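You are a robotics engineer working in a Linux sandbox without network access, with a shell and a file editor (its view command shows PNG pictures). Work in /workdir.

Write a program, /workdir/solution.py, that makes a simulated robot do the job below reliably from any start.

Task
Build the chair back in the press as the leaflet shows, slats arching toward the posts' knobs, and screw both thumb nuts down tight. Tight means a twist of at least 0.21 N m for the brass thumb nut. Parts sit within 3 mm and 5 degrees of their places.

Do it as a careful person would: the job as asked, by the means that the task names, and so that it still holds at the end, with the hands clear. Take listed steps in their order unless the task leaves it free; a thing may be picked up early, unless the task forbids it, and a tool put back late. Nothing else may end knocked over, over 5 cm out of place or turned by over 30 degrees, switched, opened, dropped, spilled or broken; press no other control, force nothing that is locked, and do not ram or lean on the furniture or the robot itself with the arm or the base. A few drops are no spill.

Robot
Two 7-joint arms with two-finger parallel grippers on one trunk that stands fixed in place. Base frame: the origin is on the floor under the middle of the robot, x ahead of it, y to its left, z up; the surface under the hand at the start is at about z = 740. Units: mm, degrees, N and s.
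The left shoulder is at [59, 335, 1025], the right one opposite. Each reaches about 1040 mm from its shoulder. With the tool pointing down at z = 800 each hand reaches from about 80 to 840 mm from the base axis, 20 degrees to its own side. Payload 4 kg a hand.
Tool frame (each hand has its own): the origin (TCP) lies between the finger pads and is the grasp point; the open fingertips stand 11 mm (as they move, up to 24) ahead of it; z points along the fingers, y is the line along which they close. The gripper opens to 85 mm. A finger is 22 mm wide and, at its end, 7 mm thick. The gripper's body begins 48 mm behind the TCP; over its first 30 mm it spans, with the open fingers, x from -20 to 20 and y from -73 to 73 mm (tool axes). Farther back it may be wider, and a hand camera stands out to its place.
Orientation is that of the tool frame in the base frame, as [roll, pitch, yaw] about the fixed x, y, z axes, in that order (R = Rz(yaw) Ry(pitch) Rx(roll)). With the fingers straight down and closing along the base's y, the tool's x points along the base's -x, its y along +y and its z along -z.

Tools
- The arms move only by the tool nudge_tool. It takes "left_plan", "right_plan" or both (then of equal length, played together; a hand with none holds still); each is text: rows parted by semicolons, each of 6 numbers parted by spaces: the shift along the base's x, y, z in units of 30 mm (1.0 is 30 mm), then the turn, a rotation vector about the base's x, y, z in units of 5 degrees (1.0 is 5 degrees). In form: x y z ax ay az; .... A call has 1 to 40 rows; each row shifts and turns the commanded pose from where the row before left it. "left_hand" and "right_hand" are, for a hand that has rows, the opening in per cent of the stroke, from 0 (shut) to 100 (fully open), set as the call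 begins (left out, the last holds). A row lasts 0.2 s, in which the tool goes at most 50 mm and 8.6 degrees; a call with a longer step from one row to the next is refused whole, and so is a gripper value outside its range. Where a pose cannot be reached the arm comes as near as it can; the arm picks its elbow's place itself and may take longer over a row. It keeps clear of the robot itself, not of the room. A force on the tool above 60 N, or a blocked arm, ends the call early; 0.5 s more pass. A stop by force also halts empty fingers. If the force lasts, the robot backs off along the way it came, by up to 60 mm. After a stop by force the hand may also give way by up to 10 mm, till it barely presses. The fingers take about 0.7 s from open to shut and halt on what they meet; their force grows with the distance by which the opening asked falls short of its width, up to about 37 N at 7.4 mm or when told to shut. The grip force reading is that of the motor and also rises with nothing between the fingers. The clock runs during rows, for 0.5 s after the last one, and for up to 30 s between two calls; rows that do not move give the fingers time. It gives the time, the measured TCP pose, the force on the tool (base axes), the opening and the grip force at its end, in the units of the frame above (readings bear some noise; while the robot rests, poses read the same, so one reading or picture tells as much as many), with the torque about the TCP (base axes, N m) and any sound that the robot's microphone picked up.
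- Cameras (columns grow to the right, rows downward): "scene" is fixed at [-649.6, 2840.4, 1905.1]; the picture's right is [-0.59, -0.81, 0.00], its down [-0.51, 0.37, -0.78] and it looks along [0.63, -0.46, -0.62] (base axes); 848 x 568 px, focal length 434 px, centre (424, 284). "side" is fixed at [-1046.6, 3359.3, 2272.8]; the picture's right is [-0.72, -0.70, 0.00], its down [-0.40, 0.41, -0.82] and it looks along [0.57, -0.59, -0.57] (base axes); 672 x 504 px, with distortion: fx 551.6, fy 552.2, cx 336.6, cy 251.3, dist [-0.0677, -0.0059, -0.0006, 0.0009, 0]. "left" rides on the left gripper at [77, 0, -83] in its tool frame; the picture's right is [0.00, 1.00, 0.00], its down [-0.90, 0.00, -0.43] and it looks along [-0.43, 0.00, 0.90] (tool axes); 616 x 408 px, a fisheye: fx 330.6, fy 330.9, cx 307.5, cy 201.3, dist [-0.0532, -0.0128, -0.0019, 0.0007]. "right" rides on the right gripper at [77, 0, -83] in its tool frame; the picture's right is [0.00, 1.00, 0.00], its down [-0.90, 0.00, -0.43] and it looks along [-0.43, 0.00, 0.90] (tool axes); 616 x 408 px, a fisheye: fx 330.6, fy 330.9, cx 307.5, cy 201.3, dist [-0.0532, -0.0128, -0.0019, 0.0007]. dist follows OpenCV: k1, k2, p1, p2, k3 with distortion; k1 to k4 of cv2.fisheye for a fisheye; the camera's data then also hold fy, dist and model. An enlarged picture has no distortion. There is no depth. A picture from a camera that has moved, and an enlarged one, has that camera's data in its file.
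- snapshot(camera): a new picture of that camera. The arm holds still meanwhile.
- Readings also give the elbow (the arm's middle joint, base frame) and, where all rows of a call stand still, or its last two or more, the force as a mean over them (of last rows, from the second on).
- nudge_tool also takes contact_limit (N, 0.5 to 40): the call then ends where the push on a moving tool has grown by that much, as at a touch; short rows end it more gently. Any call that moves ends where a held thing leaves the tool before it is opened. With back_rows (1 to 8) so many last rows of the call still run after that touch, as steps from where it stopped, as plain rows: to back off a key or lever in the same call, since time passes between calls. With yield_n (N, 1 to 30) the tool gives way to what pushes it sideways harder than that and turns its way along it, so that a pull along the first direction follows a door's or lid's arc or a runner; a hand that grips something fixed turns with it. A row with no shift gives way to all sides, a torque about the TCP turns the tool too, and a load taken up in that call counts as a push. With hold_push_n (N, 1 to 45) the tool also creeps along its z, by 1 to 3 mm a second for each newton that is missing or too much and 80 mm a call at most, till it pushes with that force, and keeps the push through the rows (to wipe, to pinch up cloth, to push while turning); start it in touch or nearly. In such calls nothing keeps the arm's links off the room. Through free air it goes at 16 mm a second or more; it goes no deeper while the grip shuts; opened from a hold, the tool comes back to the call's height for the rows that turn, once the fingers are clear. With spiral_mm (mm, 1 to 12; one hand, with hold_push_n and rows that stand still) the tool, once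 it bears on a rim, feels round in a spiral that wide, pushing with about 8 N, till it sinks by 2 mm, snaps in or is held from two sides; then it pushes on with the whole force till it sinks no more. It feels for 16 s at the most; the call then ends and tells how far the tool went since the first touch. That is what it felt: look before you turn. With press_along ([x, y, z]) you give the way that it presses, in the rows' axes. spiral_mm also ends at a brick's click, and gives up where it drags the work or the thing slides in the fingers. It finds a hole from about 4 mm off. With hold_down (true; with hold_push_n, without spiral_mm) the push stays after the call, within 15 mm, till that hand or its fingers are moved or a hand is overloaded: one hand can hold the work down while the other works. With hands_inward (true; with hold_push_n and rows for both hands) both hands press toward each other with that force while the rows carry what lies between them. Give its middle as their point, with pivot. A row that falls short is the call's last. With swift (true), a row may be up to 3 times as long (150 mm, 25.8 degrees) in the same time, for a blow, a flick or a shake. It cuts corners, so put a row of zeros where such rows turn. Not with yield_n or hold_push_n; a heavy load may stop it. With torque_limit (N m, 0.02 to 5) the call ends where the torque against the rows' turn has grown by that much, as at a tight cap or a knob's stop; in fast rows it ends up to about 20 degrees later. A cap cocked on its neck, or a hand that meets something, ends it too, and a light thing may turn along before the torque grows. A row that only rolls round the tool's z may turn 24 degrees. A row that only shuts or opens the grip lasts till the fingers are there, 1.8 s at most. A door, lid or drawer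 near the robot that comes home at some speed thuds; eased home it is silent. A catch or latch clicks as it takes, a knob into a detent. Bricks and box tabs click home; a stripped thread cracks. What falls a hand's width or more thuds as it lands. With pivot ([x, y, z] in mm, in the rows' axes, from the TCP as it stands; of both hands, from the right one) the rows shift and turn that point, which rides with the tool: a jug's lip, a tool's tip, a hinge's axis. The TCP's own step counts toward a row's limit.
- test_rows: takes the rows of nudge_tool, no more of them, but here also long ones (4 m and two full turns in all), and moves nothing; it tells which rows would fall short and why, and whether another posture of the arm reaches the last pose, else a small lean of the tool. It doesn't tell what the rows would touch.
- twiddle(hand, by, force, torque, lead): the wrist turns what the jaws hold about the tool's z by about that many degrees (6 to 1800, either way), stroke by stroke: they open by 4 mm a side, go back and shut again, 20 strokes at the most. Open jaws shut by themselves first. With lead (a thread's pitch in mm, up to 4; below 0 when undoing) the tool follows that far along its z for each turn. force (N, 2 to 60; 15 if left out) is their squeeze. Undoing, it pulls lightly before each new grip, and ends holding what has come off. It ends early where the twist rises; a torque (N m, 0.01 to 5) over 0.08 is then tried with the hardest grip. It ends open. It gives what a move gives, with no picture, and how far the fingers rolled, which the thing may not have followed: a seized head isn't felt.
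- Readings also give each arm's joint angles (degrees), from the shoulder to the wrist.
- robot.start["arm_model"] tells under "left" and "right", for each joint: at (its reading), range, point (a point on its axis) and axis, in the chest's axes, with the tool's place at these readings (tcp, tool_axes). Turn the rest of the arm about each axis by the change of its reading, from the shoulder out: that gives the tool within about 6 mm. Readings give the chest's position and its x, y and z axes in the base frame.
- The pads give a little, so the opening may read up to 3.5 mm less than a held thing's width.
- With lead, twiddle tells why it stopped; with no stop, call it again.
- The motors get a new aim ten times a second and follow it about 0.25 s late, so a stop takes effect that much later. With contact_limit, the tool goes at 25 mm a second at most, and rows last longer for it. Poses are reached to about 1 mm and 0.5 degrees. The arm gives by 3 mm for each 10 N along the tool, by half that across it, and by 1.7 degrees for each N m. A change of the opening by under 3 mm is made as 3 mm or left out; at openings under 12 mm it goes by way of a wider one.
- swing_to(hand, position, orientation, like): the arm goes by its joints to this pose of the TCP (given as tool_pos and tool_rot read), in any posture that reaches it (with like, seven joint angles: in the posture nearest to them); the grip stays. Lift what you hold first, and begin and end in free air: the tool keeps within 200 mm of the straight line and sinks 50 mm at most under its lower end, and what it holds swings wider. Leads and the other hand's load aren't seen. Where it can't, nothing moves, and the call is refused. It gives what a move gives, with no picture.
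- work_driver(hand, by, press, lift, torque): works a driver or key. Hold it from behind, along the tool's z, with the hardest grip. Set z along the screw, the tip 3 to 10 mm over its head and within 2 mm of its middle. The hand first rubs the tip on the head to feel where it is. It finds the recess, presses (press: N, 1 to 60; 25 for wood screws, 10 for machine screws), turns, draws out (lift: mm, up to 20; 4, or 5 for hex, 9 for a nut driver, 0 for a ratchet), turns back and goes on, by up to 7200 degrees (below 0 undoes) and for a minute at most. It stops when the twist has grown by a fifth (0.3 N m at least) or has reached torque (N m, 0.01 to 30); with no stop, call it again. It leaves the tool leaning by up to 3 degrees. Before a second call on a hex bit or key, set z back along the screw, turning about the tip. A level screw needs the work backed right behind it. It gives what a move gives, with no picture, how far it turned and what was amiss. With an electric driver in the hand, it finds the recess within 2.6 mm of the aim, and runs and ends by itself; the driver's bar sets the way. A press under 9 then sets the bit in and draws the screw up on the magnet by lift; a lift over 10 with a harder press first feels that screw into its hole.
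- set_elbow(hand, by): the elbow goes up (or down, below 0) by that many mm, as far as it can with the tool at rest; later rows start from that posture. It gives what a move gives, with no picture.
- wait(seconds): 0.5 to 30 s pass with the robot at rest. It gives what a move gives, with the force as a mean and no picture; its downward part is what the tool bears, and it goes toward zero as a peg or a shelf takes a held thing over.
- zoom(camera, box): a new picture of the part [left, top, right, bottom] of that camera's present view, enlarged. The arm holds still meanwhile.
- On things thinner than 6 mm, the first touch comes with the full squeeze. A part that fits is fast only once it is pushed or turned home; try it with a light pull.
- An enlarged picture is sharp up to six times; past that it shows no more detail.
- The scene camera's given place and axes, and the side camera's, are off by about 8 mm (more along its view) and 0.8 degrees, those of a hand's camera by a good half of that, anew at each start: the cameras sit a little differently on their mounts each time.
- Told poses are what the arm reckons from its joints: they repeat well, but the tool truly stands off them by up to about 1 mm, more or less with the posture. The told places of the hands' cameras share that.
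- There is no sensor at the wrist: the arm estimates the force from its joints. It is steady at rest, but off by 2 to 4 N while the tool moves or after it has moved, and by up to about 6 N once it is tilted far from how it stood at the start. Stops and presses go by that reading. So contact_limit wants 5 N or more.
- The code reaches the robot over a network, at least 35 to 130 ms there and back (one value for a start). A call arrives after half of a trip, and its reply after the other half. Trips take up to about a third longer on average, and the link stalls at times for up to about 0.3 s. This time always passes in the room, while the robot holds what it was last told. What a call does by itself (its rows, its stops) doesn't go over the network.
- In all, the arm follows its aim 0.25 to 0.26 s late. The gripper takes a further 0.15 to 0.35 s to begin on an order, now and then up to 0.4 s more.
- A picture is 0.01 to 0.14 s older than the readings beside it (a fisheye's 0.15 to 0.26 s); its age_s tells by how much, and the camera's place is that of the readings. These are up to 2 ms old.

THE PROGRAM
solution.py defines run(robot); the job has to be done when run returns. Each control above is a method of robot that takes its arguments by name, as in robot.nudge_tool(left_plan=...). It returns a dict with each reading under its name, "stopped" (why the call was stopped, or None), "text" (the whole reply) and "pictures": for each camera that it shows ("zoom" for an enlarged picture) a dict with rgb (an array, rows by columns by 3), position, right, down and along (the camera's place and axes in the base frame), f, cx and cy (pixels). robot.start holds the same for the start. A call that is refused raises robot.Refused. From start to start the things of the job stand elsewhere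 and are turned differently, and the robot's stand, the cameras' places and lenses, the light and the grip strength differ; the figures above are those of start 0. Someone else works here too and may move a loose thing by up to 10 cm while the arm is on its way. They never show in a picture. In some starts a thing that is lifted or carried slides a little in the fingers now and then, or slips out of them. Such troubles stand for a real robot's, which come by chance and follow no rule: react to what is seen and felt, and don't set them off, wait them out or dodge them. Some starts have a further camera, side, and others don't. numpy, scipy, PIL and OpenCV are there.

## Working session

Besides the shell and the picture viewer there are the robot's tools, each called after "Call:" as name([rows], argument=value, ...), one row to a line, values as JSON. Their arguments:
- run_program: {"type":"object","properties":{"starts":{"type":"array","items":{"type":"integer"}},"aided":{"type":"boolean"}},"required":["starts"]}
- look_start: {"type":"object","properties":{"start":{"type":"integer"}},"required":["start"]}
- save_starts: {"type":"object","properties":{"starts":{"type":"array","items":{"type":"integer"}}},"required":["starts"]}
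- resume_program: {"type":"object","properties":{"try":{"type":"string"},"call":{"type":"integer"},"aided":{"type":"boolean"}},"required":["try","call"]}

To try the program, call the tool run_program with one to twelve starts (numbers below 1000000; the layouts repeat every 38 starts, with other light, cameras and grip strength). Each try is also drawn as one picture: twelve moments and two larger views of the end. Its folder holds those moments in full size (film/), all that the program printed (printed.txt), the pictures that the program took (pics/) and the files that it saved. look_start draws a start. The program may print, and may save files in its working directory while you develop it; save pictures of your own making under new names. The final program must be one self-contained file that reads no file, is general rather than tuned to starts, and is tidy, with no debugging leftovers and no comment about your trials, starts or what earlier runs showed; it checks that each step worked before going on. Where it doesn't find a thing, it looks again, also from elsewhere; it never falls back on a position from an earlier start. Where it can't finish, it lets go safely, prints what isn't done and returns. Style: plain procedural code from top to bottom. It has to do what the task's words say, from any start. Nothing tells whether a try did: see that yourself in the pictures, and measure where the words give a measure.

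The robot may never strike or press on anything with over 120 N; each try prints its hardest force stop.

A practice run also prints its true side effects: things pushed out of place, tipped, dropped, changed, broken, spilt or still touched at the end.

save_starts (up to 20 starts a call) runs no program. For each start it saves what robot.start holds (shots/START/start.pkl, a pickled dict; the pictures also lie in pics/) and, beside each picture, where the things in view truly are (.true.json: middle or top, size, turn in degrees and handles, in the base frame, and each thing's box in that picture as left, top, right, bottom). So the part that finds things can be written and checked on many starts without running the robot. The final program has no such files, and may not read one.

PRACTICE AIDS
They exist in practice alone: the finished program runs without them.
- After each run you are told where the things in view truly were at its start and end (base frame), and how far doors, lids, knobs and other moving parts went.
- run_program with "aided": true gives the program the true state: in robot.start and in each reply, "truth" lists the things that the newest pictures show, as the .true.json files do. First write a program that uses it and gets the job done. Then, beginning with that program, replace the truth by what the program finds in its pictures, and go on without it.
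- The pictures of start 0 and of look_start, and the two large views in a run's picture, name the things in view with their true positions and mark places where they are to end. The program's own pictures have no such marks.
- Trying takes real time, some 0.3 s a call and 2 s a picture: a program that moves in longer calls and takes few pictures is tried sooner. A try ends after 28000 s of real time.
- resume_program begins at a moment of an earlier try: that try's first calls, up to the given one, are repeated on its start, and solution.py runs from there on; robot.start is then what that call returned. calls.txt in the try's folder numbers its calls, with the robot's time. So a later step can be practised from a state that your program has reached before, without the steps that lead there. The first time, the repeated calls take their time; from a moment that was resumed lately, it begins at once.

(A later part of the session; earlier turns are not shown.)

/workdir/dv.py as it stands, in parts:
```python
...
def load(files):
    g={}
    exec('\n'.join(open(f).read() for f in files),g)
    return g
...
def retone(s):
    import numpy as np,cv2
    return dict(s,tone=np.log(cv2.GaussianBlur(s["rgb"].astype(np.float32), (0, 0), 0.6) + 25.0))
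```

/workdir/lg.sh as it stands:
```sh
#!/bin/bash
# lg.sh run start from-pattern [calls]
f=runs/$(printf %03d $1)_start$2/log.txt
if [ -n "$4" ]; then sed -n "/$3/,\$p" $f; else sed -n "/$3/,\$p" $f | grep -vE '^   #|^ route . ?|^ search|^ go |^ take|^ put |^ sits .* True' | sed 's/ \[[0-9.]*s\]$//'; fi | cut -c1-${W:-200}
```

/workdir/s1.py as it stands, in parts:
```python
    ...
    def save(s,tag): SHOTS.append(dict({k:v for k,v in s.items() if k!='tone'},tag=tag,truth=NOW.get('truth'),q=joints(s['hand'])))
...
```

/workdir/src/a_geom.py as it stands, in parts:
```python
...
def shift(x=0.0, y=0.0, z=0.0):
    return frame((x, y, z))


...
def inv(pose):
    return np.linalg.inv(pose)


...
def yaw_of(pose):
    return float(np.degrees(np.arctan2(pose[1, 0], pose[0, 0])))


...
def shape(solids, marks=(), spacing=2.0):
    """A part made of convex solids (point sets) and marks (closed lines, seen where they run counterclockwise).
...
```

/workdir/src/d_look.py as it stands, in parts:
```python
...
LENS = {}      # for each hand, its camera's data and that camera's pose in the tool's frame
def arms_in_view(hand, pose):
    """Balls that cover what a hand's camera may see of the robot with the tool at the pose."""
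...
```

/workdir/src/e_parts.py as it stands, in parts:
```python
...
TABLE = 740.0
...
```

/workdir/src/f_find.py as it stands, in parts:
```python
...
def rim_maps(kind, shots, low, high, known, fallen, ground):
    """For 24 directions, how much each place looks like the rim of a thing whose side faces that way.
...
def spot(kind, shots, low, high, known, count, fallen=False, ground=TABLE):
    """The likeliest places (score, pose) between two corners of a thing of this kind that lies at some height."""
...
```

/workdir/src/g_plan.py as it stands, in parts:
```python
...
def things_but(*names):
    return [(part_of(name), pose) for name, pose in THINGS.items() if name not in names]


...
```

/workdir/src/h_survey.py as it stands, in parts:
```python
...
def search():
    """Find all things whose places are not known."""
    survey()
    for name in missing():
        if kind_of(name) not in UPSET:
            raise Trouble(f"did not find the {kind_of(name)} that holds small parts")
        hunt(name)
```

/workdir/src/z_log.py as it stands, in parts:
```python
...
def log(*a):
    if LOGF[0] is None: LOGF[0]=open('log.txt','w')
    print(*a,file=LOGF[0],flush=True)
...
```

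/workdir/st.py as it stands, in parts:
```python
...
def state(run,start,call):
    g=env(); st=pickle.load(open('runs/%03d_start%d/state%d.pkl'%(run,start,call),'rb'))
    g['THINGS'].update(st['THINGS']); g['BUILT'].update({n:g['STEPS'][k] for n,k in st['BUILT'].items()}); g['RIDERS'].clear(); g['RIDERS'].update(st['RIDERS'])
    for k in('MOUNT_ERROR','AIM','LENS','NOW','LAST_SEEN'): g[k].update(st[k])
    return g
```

```bash
cd /workdir && W=160 ./lg.sh 38 73 '=== 0 built' | sed -n 60,135p | grep -v "look_at"; ls runs/038_start73/pics | grep -E "left.png|right.png" | head -12 | tr '\n' ' '
```

```text
 spot rest 0.55(725 222 -89) 0.54(690 222 -89)
 spot post 0.57(542 -15 -89) 0.56(674 92 -89)
 spot rest 0.57(609 -325 -70) 0.56(692 222 -89)
 spot post 0.53(826 -157 -89) 0.48(826 -207 -89)
 spot rest 0.58(609 -325 -70) 0.54(719 -205 -89)
  fit31 recognise rest r sure 0.48 ev 68 moved [-0.4  2.7  0.   0.   0.  -0.9] -> (609.1 -322.6 740.0 y-70.9 t0.0) true rest d[ 0.1  1.4 -7. ] y-71.0 t0
 spot post 0.56(606 -20 -89) 0.56(541 -12 -89)
 spot post 0.56(542 -15 -89) 0.55(605 -20 -89)
 spot post 0.56(610 124 86) 0.55(727 92 -89)
  fit32 look_round post 1 lr sure 0.11 ev -106 moved [-1.6  1.8  5.4  0.1 -1.2  0.1] -> (701.2 4.7 787.4 y-90.0 t1.2) 
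  fit33 look_round post 1 lr sure 0.12 ev -141 moved [ 4.   2.   0.2 -0.2  1.2 -0. ] -> (706.8 4.8 782.2 y-90.1 t1.8) 
  fit34 look_round post 1 lr sure 0.10 ev -155 moved [ 5.8 -0.5  1.2  0.1 -1.8  0. ] -> (708.6 2.4 783.2 y-90.0 t17.2) 
  fit35 look_round post 1 lr sure 0.14 ev -101 moved [2.  0.2 5.  0.2 3.6 0.1] -> (704.8 3.1 787.0 y-90.0 t18.9) 
  fit36 look_round post 1 lr sure 0.09 ev -140 moved [ 5.2  3.2 -6.3 -0.2 -1.  -0.3] -> (707.9 6.1 775.7 y-90.4 t1.5) 
  fit37 look_round post 1 lr sure 0.11 ev -149 moved [ 1.   1.2  3.6 -0.5  1.9 -0.1] -> (703.7 4.1 785.6 y-90.3 t13.6) 
  fit38 look_round post 1 lr sure 0.11 ev -117 moved [-3.3 -3.2  9.4  0.   2.1 -0.1] -> (699.5 -0.3 791.4 y-89.9 t17.4) 
  fit39 look_round post 1 lr sure 0.10 ev -146 moved [ 0.1 -2.8  7.3  0.1 -0.3  0.3] -> (702.8 0.1 789.3 y-89.6 t15.7) 
  fit40 look_round post 1 lr sure 0.11 ev -120 moved [-3.1 -2.1  5.9 -0.3  0.7  0. ] -> (699.6 0.7 787.9 y-90.2 t16.1) 
  fit41 look_round post 1 lr sure 0.13 ev -146 moved [-1.7  1.6 -1.1  0.   0.2  0. ] -> (701.1 4.5 780.9 y-90.1 t2.5) 
  fit42 look_round post 1 lr sure 0.12 ev -136 moved [ 5.1  2.2 -7.3 -0.1 -2.3 -0. ] -> (707.9 5.1 774.7 y-90.0 t3.3) 
  fit43 look_round post 1 lr sure 0.11 ev -152 moved [ 0.9  2.3  4.9  0.   1.3 -0. ] -> (703.6 5.1 786.9 y-90.4 t14.3) 
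  fit44 look_round post 1 lr sure 0.13 ev -128 moved [ 0.2  1.6  0.1 -0.2 -2.9  0.3] -> (703.0 4.5 782.1 y-89.6 t12.8) 
  fit45 look_round post 1 lr sure 0.10 ev -162 moved [ 3.3  1.   2.3 -0.1  1.3  0. ] -> (706.1 3.8 784.3 y-89.8 t14.3) 
  fit46 look_round post 1 lr sure 0.12 ev -126 moved [-1.  -3.7 10.4 -0.   1.2  0.1] -> (701.8 -0.8 792.4 y-90.4 t16.7) 
  fit47 look_round post 1 lr sure 0.14 ev -136 moved [ 0.4 -0.2  1.3 -0.2  0.6  0. ] -> (703.2 2.7 783.3 y-90.0 t4.1) 
  fit48 look_round post 1 lr sure 0.13 ev -125 moved [ 3.9  2.4 -6.1 -0.1  2.3 -0. ] -> (706.7 5.3 775.9 y-90.3 t4.4) 
  fit49 look_round post 1 lr sure 0.10 ev -145 moved [ 0.3  0.1 12.9  0.1  3.6 -0.3] -> (703.0 3.0 794.9 y-90.7 t12.3) 
  fit50 look_round post 1 lr sure 0.14 ev -122 moved [0.8 4.  5.9 0.2 2.8 0. ] -> (703.6 6.9 787.9 y-89.4 t18.5) 
  fit51 look_round post 1 lr sure 0.12 ev -145 moved [ 0.9  1.4  0.6 -0.1  3.3  0.3] -> (703.6 4.3 782.6 y-89.5 t12.6) 
  fit52 look_round post 1 lr sure 0.10 ev -124 moved [-2.3  2.3  2.  -0.1  2.1  0.2] -> (700.4 5.1 784.0 y-90.5 t17.9) 
  fit53 look_round post 1 lr sure 0.13 ev -151 moved [-0.9 -3.2  1.9 -0.2 -0.6  0. ] -> (701.9 -0.3 783.9 y-90.1 t5.3) 
  fit54 look_round post 1 lr sure 0.08 ev -151 moved [ 4.6 -0.3  9.9  0.2  0.5  0.1] -> (707.4 2.6 791.9 y-90.0 t5.2) 
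  fit55 look_round post 1 lr sure 0.12 ev -146 moved [ 0.3 -0.5 12.1 -0.2 -0.4  0.1] -> (703.1 2.4 794.1 y-90.7 t16.6) 
  fit56 look_round post 1 lr sure 0.10 ev -147 moved [ 4.7 -3.  -2.5 -0.   0.2  0. ] -> (707.5 -0.2 779.5 y-89.4 t16.3) 
  fit57 look_round post 1 lr sure 0.13 ev -142 moved [ 1.2  2.7 -2.5  0.1  1.3  0.2] -> (703.9 5.6 779.5 y-89.4 t14.9) 
  fit58 look_round post 1 lr sure 0.08 ev -144 moved [-0.6 -1.8 10.7 -0.1  0.2  0.2] -> (702.2 1.0 792.7 y-90.6 t16.2) 
  fit59 look_round post 1 lr sure 0.13 ev -140 moved [-2.8  4.   3.2 -0.1 -0.7 -0. ] -> (699.9 6.9 785.2 y-90.2 t6.4) 
  fit60 look_round post 1 lr sure 0.12 ev -128 moved [-2.  -4.1 -4.2 -0.1 -0.8 -0. ] -> (700.8 -1.2 777.8 y-90.1 t6.2) 
  fit61 look_round post 1 lr sure 0.12 ev -155 moved [-0.4  3.  -0.1  0.1 -2.1  0.3] -> (702.4 5.8 781.9 y-90.9 t18.5) 
  fit62 look_round post 1 lr sure 0.12 ev -143 moved [ 2.9 -3.6  0.6 -0.1  1.5 -0.4] -> (705.6 -0.7 782.6 y-89.5 t18.0) 
  fit63 look_round post 1 lr sure 0.11 ev -146 moved [ 3.   3.6 -1.8 -0.3 -1.2 -0. ] -> (705.8 6.5 780.2 y-89.2 t17.6) 
  fit64 look_round post 1 lr sure 0.08 ev -130 moved [ 4.4 -1.3  5.2 -0.1  1.2  0.2] -> (707.2 1.5 787.2 y-90.8 t17.6) 
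  fit65 look_round post 1 lr sure 0.09 ev -157 moved [ 2.  -1.7  8.9 -0.2  0.  -0. ] -> (704.8 1.2 790.9 y-90.1 t7.8) 
  fit66 look_round post 1 lr sure 0.12 ev -99 moved [ -0.4   1.8 -15.3  -0.   -1.1  -0.2] -> (702.4 4.6 766.7 y-90.2 t7.6) 
 look_round none
 spot post 0.60(610 -10 88) 0.54(612 84 88) 0.53(610 -52 88) 0.52(545 -12 -89)
  fit67 glimpse post 1 l sure 0.16 ev -45 moved [ 3.7 -5.2  0.   0.   0.  -0.5] -> (614.4 1.7 754.0 y88.3 t180.0) true post d[72.4 33.7  0. ] y-90.0 t180
  fit68 glimpse post 1 l sure 0.15 ev -46 moved [ 3.5 -5.2  0.  -0.   0.  -0.5] -> (613.4 -32.3 754.0 y-91.7 t180.0) true post d[71.4 -0.3  0. ] y-90.0 t180
  fit69 glimpse post 1 l sure 0.10 ev -107 moved [ 3.7 -5.2  0.   0.   0.  -0.5] -> (614.4 1.7 754.0 y88.3 t0.0) true post d[72.4 33.7  0. ] y-90.0 t180
  fit70 glimpse post 1 l sure 0.10 ev -105 moved [ 3.5 -5.2  0.   0.   0.  -0.5] -> (613.4 -32.3 754.0 y-91.7 t0.0) true post d[71.4 -0.3  0. ] y-90.0 t180
  fit71 glimpse post 1 l sure 0.09 ev -58 moved [ 4.2  0.5  0.   0.   0.  -0.4] -> (617.3 102.4 754.0 y88.3 t180.0) 
  fit72 glimpse post 1 l sure 0.06 ev -58 moved [ 3.8 -5.1  0.   0.  -0.  -0.4] -> (616.2 62.8 754.0 y-91.7 t180.0) true post d[74.2 94.8  0. ] y-90.0 t180
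  fit73 glimpse post 1 l sure 0.02 ev -119 moved [ 4.3  3.6  0.   0.   0.  -0.4] -> (617.4 105.5 754.0 y88.3 t0.0) 
  fit74 glimpse post 1 l sure 0.03 ev -122 moved [ 4.   1.4  0.   0.   0.  -0.4] -> (616.4 69.2 754.0 y-91.7 t0.0) true post d[ 74.4 101.2   0. ] y-90.0 t180
  fit75 glimpse post 1 l sure 0.11 ev -57 moved [ 2.7 -2.7  0.   0.   0.  -0.5] -> (613.3 -38.4 754.0 y88.2 t180.0) true post d[71.3 -6.4  0. ] y-90.0 t180
  fit76 glimpse post 1 l sure 0.16 ev -44 moved [ 2.3 -3.7  0.  -0.  -0.  -0.5] -> (612.3 -73.3 754.0 y-91.8 t180.0) true post d[ 70.3 -41.3   0. ] y-90.0 t180
  fit77 glimpse post 1 l sure 0.06 ev -119 moved [ 2.9  3.9  0.   0.   0.  -0.5] -> (613.5 -31.7 754.0 y88.3 t0.0) true post d[71.5  0.3  0. ] y-90.0 t180
  fit78 glimpse post 1 l sure 0.10 ev -106 moved [ 2.3 -3.7  0.   0.   0.  -0.5] -> (612.3 -73.3 754.0 y-91.8 t0.0) true post d[ 70.3 -41.3   0. ] y-90.0 t180
  fit79 glimpse post 1 l sure 0.55 ev 57 moved [-3.2 -3.2  0.   0.   0.   0.1] -> (542.0 -32.8 754.0 y-89.9 t180.0) true post d[ 0.  -0.8  0. ] y-90.0 t180
  fit80 glimpse post 1 l sure 0.47 ev 39 moved [-3.3 -2.7  0.   0.   0.   0. ] -> (542.0 1.7 754.0 y90.0 t180.0) true post d[-0.  33.7  0. ] y-90.0 t180
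  fit81 glimpse post 1 l sure 0.32 ev 4 moved [-3.2 -3.2  0.   0.   0.   0.1] -> (542.0 -32.9 754.0 y-89.9 t0.0) true post d[ 0.  -0.9  0. ] y-90.0 t180
  fit82 glimpse post 1 l sure 0.22 ev -40 moved [-2.6 -3.1  0.   0.   0.  -0.2] -> (542.7 1.3 754.0 y89.8 t0.0) true post d[ 0.7 33.3  0. ] y-90.0 t180
  fit83 examine post 1 lll sure 0.72 ev 169 moved [ -2.5  -1.2 -14.6  -0.    2.8  -0.2] -> (542.1 -32.8 754.1 y-90.1 t177.2) true post d[ 0.1 -0.8  0.1] y-90.0 
  fit84 examine post 1 lll sure 0.64 ev 186 moved [-0.4  0.3  0.6  0.   2.1  0.1] -> (541.7 -32.5 754.7 y-90.1 t175.1) true post d[-0.3 -0.5  0.7] y-90.0 t180
  fit85 examine post 1 lll sure 0.50 ev 142 moved [ -2.5  -1.2 -14.5  -0.2   3.1  -0.2] -> (542.0 1.7 754.2 y89.8 t176.9) true post d[ 0.  33.7  0.2] y-90.0 t18
  fit86 examine post 1 lll sure 0.47 ev 155 moved [-0.3 -0.2  0.6  0.2  1.8  0.1] -> (541.7 1.6 754.7 y89.9 t175.1) true post d[-0.3 33.6  0.7] y-90.0 t180
  fit87 examine post 1 lll sure 0.48 ev 56 moved [ -2.5  -1.2 -14.6  -0.    2.8  -0.2] -> (542.1 -32.8 754.1 y-90.1 t2.8) true post d[ 0.1 -0.8  0.1] y-90.0 t18
000_left.png 000_right.png 007_right.png 012_right.png 016_left.png 021_left.png 026_left.png 035_right.png 040_right.png 044_right.png 047_left.png 051_left.png 
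```

```bash
cd /workdir && python3 - <<'EOF'
from PIL import Image
fs=['000_left','000_right','035_right','047_left']
ims=[Image.open(f'runs/038_start73/pics/{f}.png') for f in fs]
o=Image.new('RGB',(1232,816))
for k,i in enumerate(ims): o.paste(i,(616*(k%2),408*(k//2)))
o.save('v/a.png')
EOF
```

```text
(no output)
```

View /workdir/v/a.png

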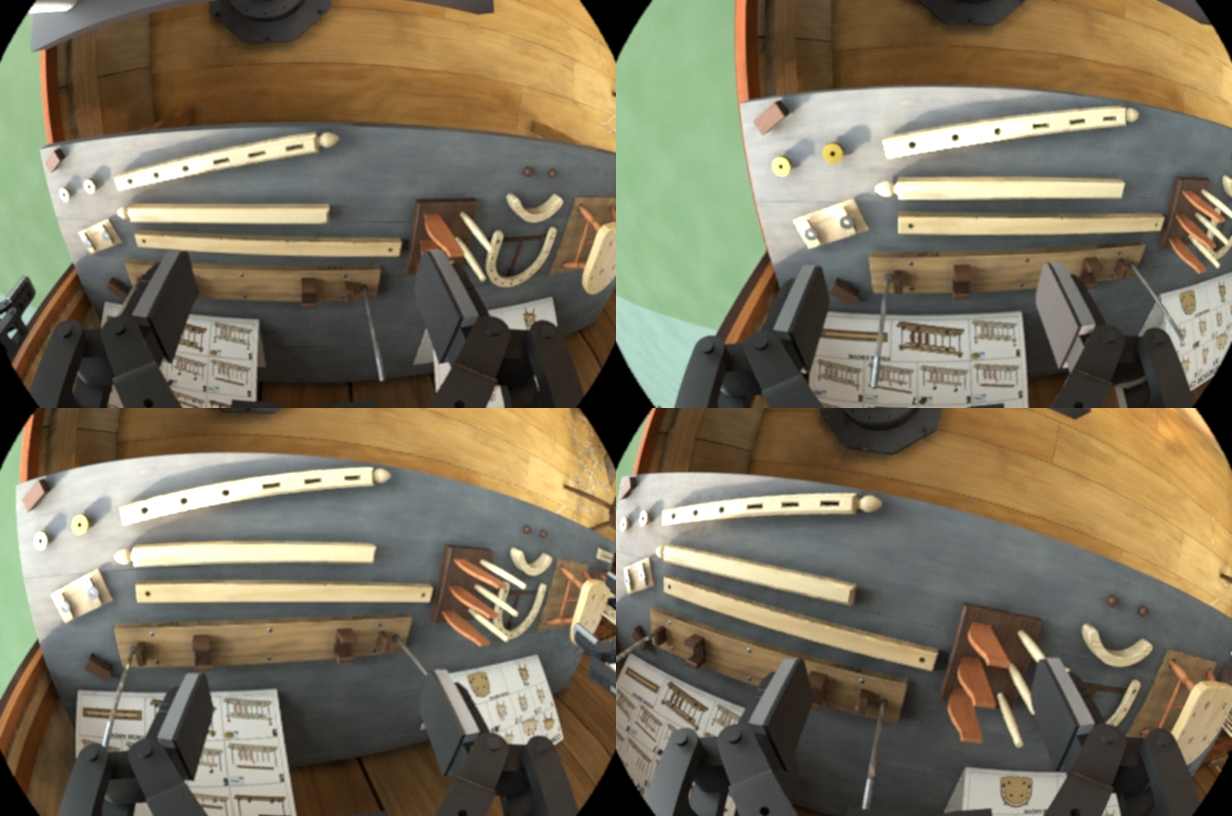

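```bash
cd /workdir && cat st.py dv.py | head -60; cat runs/038_start73/pics/035_right.json | head -c 900; sed -n 20,34p runs/038_start73/calls.txt
```

```text
import os; os.environ['OMP_NUM_THREADS']='1'
from dv import *
import numpy as np
np.set_printoptions(precision=1,suppress=True,linewidth=200)
def state(run,start,call):
    g=env(); st=pickle.load(open('runs/%03d_start%d/state%d.pkl'%(run,start,call),'rb'))
    g['THINGS'].update(st['THINGS']); g['BUILT'].update({n:g['STEPS'][k] for n,k in st['BUILT'].items()}); g['RIDERS'].clear(); g['RIDERS'].update(st['RIDERS'])
    for k in('MOUNT_ERROR','AIM','LENS','NOW','LAST_SEEN'): g[k].update(st[k])
    return g
import pickle,glob,sys,os
def load(files):
    g={}
    exec('\n'.join(open(f).read() for f in files),g)
    return g
def draw(g,shot,things,sc=1,others=(),gam=.8):
    import numpy as np,cv2
    im=(255*(shot['rgb'][...,::-1]/255.)**gam).astype(np.uint8)
    im=cv2.resize(im,None,fx=sc,fy=sc,interpolation=cv2.INTER_CUBIC)
    for k,(part,pose) in enumerate(things):
        idx=g['visible_edges'](part,pose,shot,[t for j,t in enumerate(things) if j!=k]+list(others))[0]
        uv=(g['project'](shot,g['apply'](pose,part['points'][idx]))+.5)*sc-.5
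        for u in uv: cv2.circle(im,(int(u[0]*16),int(u[1]*16)),int(12*max(1,sc*.6)),(255,0,0) if k%2==0 else (0,200,0),-1,cv2.LINE_AA,4)
    return im
def sheet(ims,cols,name='v/a.png',sc=1):
    import numpy as np,cv2
    h=max(i.shape[0] for i in ims); w=max(i.shape[1] for i in ims)
    ims=[np.pad(i,((0,h-i.shape[0]),(0,w-i.shape[1]),(0,0))) for i in ims]
    while len(ims)%cols: ims.append(ims[0]*0)
    m=np.vstack([np.hstack(ims[i:i+cols]) for i in range(0,len(ims),cols)])
    if sc!=1: m=cv2.resize(m,None,fx=sc,fy=sc,interpolation=cv2.INTER_AREA)
    cv2.imwrite(name,m)
def env():
    return load(sorted(f for f in glob.glob('src/*.py') if 'z_log' not in f)+['devtruth.py'])
def retone(s):
    import numpy as np,cv2
    return dict(s,tone=np.log(cv2.GaussianBlur(s["rgb"].astype(np.float32), (0, 0), 0.6) + 25.0))
{"position": [405.6, -60.5, 1225.3], "right": [-0.0947, 0.9669, 0.2369], "down": [0.8935, -0.0224, 0.4486], "along": [0.439, 0.2541, -0.8618], "f": 330.6, "cx": 307.5, "cy": 201.3, "fy": 330.9, "dist": [-0.0532, -0.0128, -0.0019, 0.0007], "model": "fisheye", "age_s": 0.207}20 15.0 s zoom
21 19.2 s swing_to
22 20.0 s nudge_tool
23 20.1 s snapshot
24 20.4 s zoom
25 21.1 s zoom
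26 21.5 s zoom
27 21.7 s zoom
28 22.0 s zoom
29 23.9 s swing_to
30 24.7 s nudge_tool
31 24.8 s snapshot
32 25.4 s zoom
33 26.1 s zoom
34 28.5 s swing_to
```

```bash
cd /workdir && cat > t12.py <<'EOF'
from st import *
import json, cv2
from PIL import Image
g=state(38,73,20); globals().update(g)
def wide(f,hand):
    j=json.load(open(f+'.json')); rgb=np.array(Image.open(f+'.png').convert('RGB'))
    told=shift(*j['position']); told[:3,:3]=Rotation.from_matrix(np.c_[j['right'],j['down'],j['along']]).as_matrix()
    tl=told@inv(LENS[hand]['mount'])
    return retone(dict(j,rgb=rgb,hand=hand,told=told,size=rgb.shape[1::-1],arms=arms_in_view(hand,tl)))
s=wide('runs/038_start73/pics/035_right','right')
low,high=np.array([200,-450.]),np.array([860,470.])
print([(round(a,2),p[:2,3],round(yaw_of(p))) for a,p in spot('post',[s],low,high,things_but(),8)])
m=rim_maps('post',[s],low,high,things_but(),False,TABLE)
im=np.vstack([np.hstack([m[k] for k in r]) for r in ((0,1),(12,13),(6,7),(18,19))])
cv2.imwrite('v/a.png',(im*255).clip(0,255).astype(np.uint8))
EOF
python3 t12.py
```

```text
[(0.71, array([537.5, -15. ]), -90), (0.62, array([605., -20.]), 88), (0.58, array([607.5, 117.5]), 89), (0.54, array([607.5,   7.5]), 89), (0.53, array([672.5, -70. ]), -90), (0.52, array([672.5,  87.5]), -90), (0.51, array([602.5, -82.5]), 88), (0.51, array([440. ,  -2.5]), -81)]
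```

```bash
cd /workdir && python3 - <<'EOF'
import re,glob
out=[];fp=[]
for f in sorted(glob.glob('runs/03[6-9]_*/log.txt')+glob.glob('runs/04*/log.txt')):
    L=[l for l in open(f) if ' recognise ' in l]
    i=0
    while i<len(L):
        m=re.search(r'recognise (\w+) ?\d? \w+ sure ([\d.]+) ev (-?\w+)',L[i])
        k=m.group(1); n=2 if k in('post','rack') else 1
        ms=[re.search(r'sure ([\d.]+) ev (-?\w+)',l) for l in L[i:i+n]]
        r=sorted(((float(x.group(2)),float(x.group(1)),l) for x,l in zip(ms,L[i:i+n])),reverse=True)
        d=re.search(r'true \w+ d\[([^\]]*)\]',r[0][2]); ok=d and max(abs(float(v)) for v in d.group(1).split()[:2])<5
        out.append((k,bool(ok),r[0][1],r[0][0],r[-1][0]))
        i+=n
for k in ('post','bar','rack','rest','saddle','nut'):
    t=sorted(o[2] for o in out if o[0]==k and o[1]); f=sorted(o[2] for o in out if o[0]==k and not o[1])
    print(k,'true',len(t),t[:8],'false',len(f),f[-8:])
print(sorted((o[3]-o[4],o[3],o[2]) for o in out if o[0]=='post' and o[1])[:12])
EOF
```

```text
post true 61 [0.35, 0.39, 0.43, 0.46, 0.47, 0.51, 0.51, 0.53] false 36 [0.37, 0.38, 0.38, 0.39, 0.39, 0.39, 0.4, 0.67]
bar true 85 [0.3, 0.4, 0.43, 0.43, 0.45, 0.46, 0.46, 0.46] false 60 [0.3, 0.3, 0.31, 0.32, 0.33, 0.33, 0.42, 0.5]
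rack true 2 [0.66, 0.7] false 24 [0.75, 0.76, 0.76, 0.77, 0.78, 0.79, 0.79, 0.8]
rest true 3 [0.48, 0.66, 0.66] false 27 [0.58, 0.59, 0.59, 0.59, 0.61, 0.62, 0.62, 0.65]
saddle true 58 [0.42, 0.43, 0.48, 0.48, 0.48, 0.5, 0.51, 0.52] false 1 [0.39]
nut true 58 [0.52, 0.62, 0.65, 0.65, 0.66, 0.68, 0.69, 0.7] false 16 [0.2, 0.21, 0.21, 0.24, 0.25, 0.25, 0.28, 0.32]
[(10.0, 54.0, 0.46), (13.0, 88.0, 0.55), (14.0, 101.0, 0.51), (20.0, 100.0, 0.43), (20.0, 112.0, 0.39), (25.0, 101.0, 0.54), (27.0, 109.0, 0.35), (29.0, 126.0, 0.62), (30.0, 104.0, 0.54), (30.0, 152.0, 0.76), (31.0, 117.0, 0.53), (31.0, 120.0, 0.58)]
```

```bash
cd /workdir && grep -E "recognise (post . \w+ sure 0.67|bar \w+ sure 0.50)" runs/03[6-9]_*/log.txt runs/04*/log.txt | cut -c1-230
```

```text
runs/036_start64/log.txt:  fit154 recognise bar r sure 0.50 ev 81 moved [-1.6 -2.6  0.   0.   0.   0.7] -> (615.5 -10.6 750.0 y88.7 t0.0) true bar d[-0.5 -0.6  0. ] y-91.0 t0 [0.1s]
runs/036_start69/log.txt:  fit12 recognise bar rr sure 0.50 ev 58 moved [ 1.4  1.4  0.   0.   0.  -0.1] -> (501.5 -7.0 750.0 y-87.1 t0.0) true bar d[-0.5  1.   0. ] y-87.0 t0 [0.4s]
runs/038_start42/log.txt:  fit171 recognise bar l sure 0.50 ev 108 moved [ 1.  -4.8  0.   0.   0.   0.3] -> (656.3 -53.0 750.0 y-87.7 t0.0) true bar d[ 2.3 -6.   0. ] y-88.0 t0 [0.1s]
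runs/038_start42/log.txt:  fit519 recognise bar r sure 0.50 ev 70 moved [-1.1  1.6  0.   0.   0.   0.2] -> (646.5 -59.1 750.0 y-86.8 t0.0) true bar d[-1.5 -0.1  0. ] y-87.0 t0 [0.1s]
runs/038_start42/log.txt:  fit983 recognise bar r sure 0.50 ev 94 moved [-0.  -0.5  0.   0.   0.  -0.2] -> (652.6 -53.7 750.0 y-87.2 t0.0) true bar d[-1.4  0.3  0. ] y-87.0 t0 [0.1s]
runs/038_start42/log.txt:  fit1004 recognise bar r sure 0.50 ev 99 moved [-1.2 -1.3  0.   0.   0.  -0.1] -> (648.9 -44.6 750.0 y-87.1 t0.0) true bar d[-1.1 -0.6  0. ] y-87.0 t0 [0.1s]
runs/038_start42/log.txt:  fit1069 recognise bar r sure 0.50 ev 96 moved [-1.2  1.2  0.   0.   0.  -0.1] -> (646.4 -57.0 750.0 y-87.1 t0.0) true bar d[-1.6 -0.   0. ] y-87.0 t0 [0.1s]
runs/038_start42/log.txt:  fit1091 recognise bar r sure 0.50 ev 86 moved [-1.2 -1.   0.   0.   0.  -0.1] -> (648.9 -44.2 750.0 y-87.1 t0.0) true bar d[-1.1 -0.2  0. ] y-87.0 t0 [0.1s]
runs/038_start42/log.txt:  fit1114 recognise bar r sure 0.50 ev 72 moved [-0.8  1.8  0.   0.   0.  -0.2] -> (649.3 -56.5 750.0 y-87.2 t0.0) true bar d[-1.7 -0.5  0. ] y-87.0 t0 [0.1s]
runs/041_start1/log.txt:  fit56 recognise post 0 rr sure 0.67 ev 138 moved [ 0.7 -3.5  0.  -0.  -0.  -0.2] -> (563.6 -53.4 754.0 y-91.5 t180.0) true post d[ 0.6 -5.4  0. ] y-91.0 t0 [0.1s]
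```

```bash
cd /workdir && grep -E "calibrate|still_there|recognise post|!! take|look_at" runs/041_start1/log.txt | cut -c1-200 | tail -48
```

```text
  fit34 still_there bar l sure 0.74 ev 82 moved [ 0.9 -2.   0.   0.   0.   0.1] -> (691.4 -88.3 750.0 y89.8 t0.0) true bar d[ 1.4 -0.3  0. ] y-90.0 t0 [0.0s]
  fit35 still_there bar rr sure 0.67 ev 79 moved [-1.3 -6.5  0.   0.   0.  -0.1] -> (690.1 -94.8 750.0 y89.6 t0.0) true bar d[ 0.1 -6.8  0. ] y-90.0 t0 [0.0s]
 look_at right True cost 0.1 [7.6s]
 look_at left True cost 0.0 [5.9s]
 look_at right True cost 0.5 [2.7s]
 look_at right True cost 0.0 [5.9s]
  fit39 still_there post 0 r sure 0.68 ev 163 moved [-3.6 -1.3  0.  -0.   0.   0.1] -> (558.1 -48.5 754.0 y-89.9 t0.0) true post d[-2.9 -1.5  0. ] y-90.0 t0 [0.1s]
  fit40 still_there post 0 ll sure 0.73 ev 140 moved [ 3.1  2.5  0.   0.   0.  -0.1] -> (561.2 -46.0 754.0 y-90.0 t0.0) true post d[0.2 1.  0. ] y-90.0 t0 [0.1s]
  !! take raised Trouble('the post slipped out of the fingers')
 look_at right True cost 2.7 [5.1s]
  fit41 recognise post 0 r sure 0.56 ev 101 moved [-0.8 -3.   0.  -0.   0.  -0.1] -> (560.3 -51.0 754.0 y-90.1 t180.0) true post d[-1.7 -3.   0. ] y-90.0 t0 [0.0s]
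  fit42 recognise post 0 r sure 0.34 ev 69 moved [-0.8 -3.7  0.   0.   0.  -0.1] -> (560.4 -17.7 754.0 y89.9 t180.0) true post d[-1.6 30.3  0. ] y-90.0 t0 [0.1s]
 look_at right True cost 0.0 [5.0s]
  fit43 still_there post 0 r sure 0.61 ev 102 moved [-0.8  2.2  0.  -0.  -0.  -0. ] -> (559.6 -48.9 754.0 y-90.1 t0.0) true post d[-2.4 -0.9  0. ] y-90.0 t0 [0.1s]
  fit44 still_there post 0 ll sure 0.70 ev 118 moved [ 2.8  2.3  0.  -0.  -0.  -0.1] -> (562.4 -46.6 754.0 y-90.2 t0.0) true post d[0.4 1.4 0. ] y-90.0 t0 [0.1s]
 look_at right True cost 1.6 [4.9s]
 look_at left True cost 0.0 [4.4s]
  fit45 recognise post 0 l sure 0.39 ev 112 moved [-2.5  0.8  0.   0.   0.  -1.3] -> (563.1 -48.7 754.0 y-91.3 t180.0) true post d[ 0.1 -0.7  0. ] y-91.0 t0 [0.1s]
  fit46 recognise post 0 l sure 0.38 ev 92 moved [-1.7  2.2  0.  -0.   0.  -1.3] -> (563.9 -13.4 754.0 y88.7 t180.0) true post d[ 0.9 34.6  0. ] y-91.0 t0 [0.1s]
  fit47 recognise post 0 l sure 0.11 ev 3 moved [-4.  -2.9  0.   0.   0.   2.4] -> (567.7 151.5 754.0 y88.6 t180.0)  [0.1s]
  fit48 recognise post 0 l sure 0.12 ev 6 moved [-2.5 -0.4  0.  -0.   0.   2.4] -> (567.0 120.1 754.0 y-91.4 t180.0)  [0.1s]
 look_at right True cost 0.1 [3.6s]
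  fit49 recognise post 0 r sure 0.28 ev 24 moved [-0.2 -2.8  0.   0.   0.  -0.2] -> (563.2 -18.3 754.0 y88.5 t180.0) true post d[ 0.2 29.7  0. ] y-91.0 t0 [0.1s]
  fit50 recognise post 0 r sure 0.51 ev 60 moved [-0.3 -2.8  0.   0.  -0.  -0.2] -> (562.4 -52.3 754.0 y-91.4 t180.0) true post d[-0.6 -4.3  0. ] y-91.0 t0 [0.1s]
 look_at left True cost 0.0 [4.5s]
  fit51 still_there post 0 l sure 0.35 ev 53 moved [ 1.   3.1  0.  -0.   0.   0.1] -> (563.4 -49.2 754.0 y-91.3 t0.0) true post d[ 0.4 -1.2  0. ] y-91.0 t0 [0.1s]
  !! take raised Trouble('the post is not where it was')
 look_at right True cost 0.1 [6.9s]
  fit52 recognise post 0 r sure 0.42 ev 92 moved [-1.2 -3.4  0.   0.   0.  -0.1] -> (564.1 -18.7 754.0 y88.6 t180.0) true post d[ 1.1 29.3  0. ] y-91.0 t0 [0.1s]
  fit53 recognise post 0 r sure 0.64 ev 127 moved [-1.2 -3.6  0.  -0.   0.  -0.1] -> (563.3 -52.9 754.0 y-91.4 t180.0) true post d[ 0.3 -4.9  0. ] y-91.0 t0 [0.1s]
 look_at left True cost 0.0 [0.2s]
  fit54 still_there post 0 l sure 0.36 ev 45 moved [ 0.3  3.9  0.  -0.  -0.   0.1] -> (563.6 -49.0 754.0 y-91.3 t0.0) true post d[ 0.6 -1.   0. ] y-91.0 t0 [0.1s]
  !! take raised Trouble('the post is not where it was')
 look_at right True cost 0.1 [7.1s]
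  fit55 recognise post 0 rr sure 0.47 ev 104 moved [ 0.8 -3.3  0.   0.   0.  -0.2] -> (564.5 -19.2 754.0 y88.5 t180.0) true post d[ 1.5 28.8  0. ] y-91.0 t0 [0.1s]
  fit56 recognise post 0 rr sure 0.67 ev 138 moved [ 0.7 -3.5  0.  -0.  -0.  -0.2] -> (563.6 -53.4 754.0 y-91.5 t180.0) true post d[ 0.6 -5.4  0. ] y-91.0 t0 [0.1s]
 look_at left True cost 0.0 [0.2s]
  fit57 still_there post 0 l sure 0.40 ev 57 moved [-0.3  4.3  0.  -0.  -0.   0.1] -> (563.3 -49.1 754.0 y-91.4 t0.0) true post d[ 0.3 -1.1  0. ] y-91.0 t0 [0.1s]
  fit58 still_there post 0 rr sure 0.65 ev 150 moved [ 0.4 -0.5  0.  -0.  -0.   0.1] -> (563.6 -49.6 754.0 y-91.3 t0.0) true post d[ 0.6 -1.6  0. ] y-91.0 t0 [0.1s]
 look_at right True cost 0.1 [4.0s]
  fit59 recognise post 0 r sure 0.47 ev 97 moved [ 2.3 -2.1  0.  -0.   0.  -0.3] -> (564.1 -16.0 754.0 y87.2 t180.0) true post d[ 3.1 32.   0. ] y-93.0 t0 [0.1s]
  fit60 recognise post 0 r sure 0.62 ev 126 moved [ 2.1 -2.5  0.  -0.   0.  -0.2] -> (562.5 -50.4 754.0 y-92.7 t180.0) true post d[ 1.5 -2.4  0. ] y-93.0 t0 [0.1s]
 look_at left True cost 0.0 [0.2s]
  fit61 still_there post 0 l sure 0.37 ev 68 moved [-0.9  1.1  0.   0.  -0.  -0.1] -> (561.6 -49.3 754.0 y-92.8 t0.0) true post d[ 0.6 -1.3  0. ] y-93.0 t0 [0.1s]
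  !! take raised Trouble('the post is not where it was')
 look_at right True cost 0.0 [7.6s]
  fit62 recognise post 0 r sure 0.45 ev 100 moved [ 1.4 -2.4  0.  -0.   0.  -0.3] -> (564.6 -15.8 754.0 y87.2 t180.0) true post d[ 3.6 32.2  0. ] y-93.0 t0 [0.1s]
  fit63 recognise post 0 r sure 0.64 ev 132 moved [ 1.1 -2.8  0.  -0.   0.  -0.3] -> (562.9 -50.1 754.0 y-92.8 t180.0) true post d[ 1.9 -2.1  0. ] y-93.0 t0 [0.1s]
```

```bash
cd /workdir && python3 fv.py 41:1:51 41:1:61 41:1:35 41:1:56
```

```text
(no output)
```

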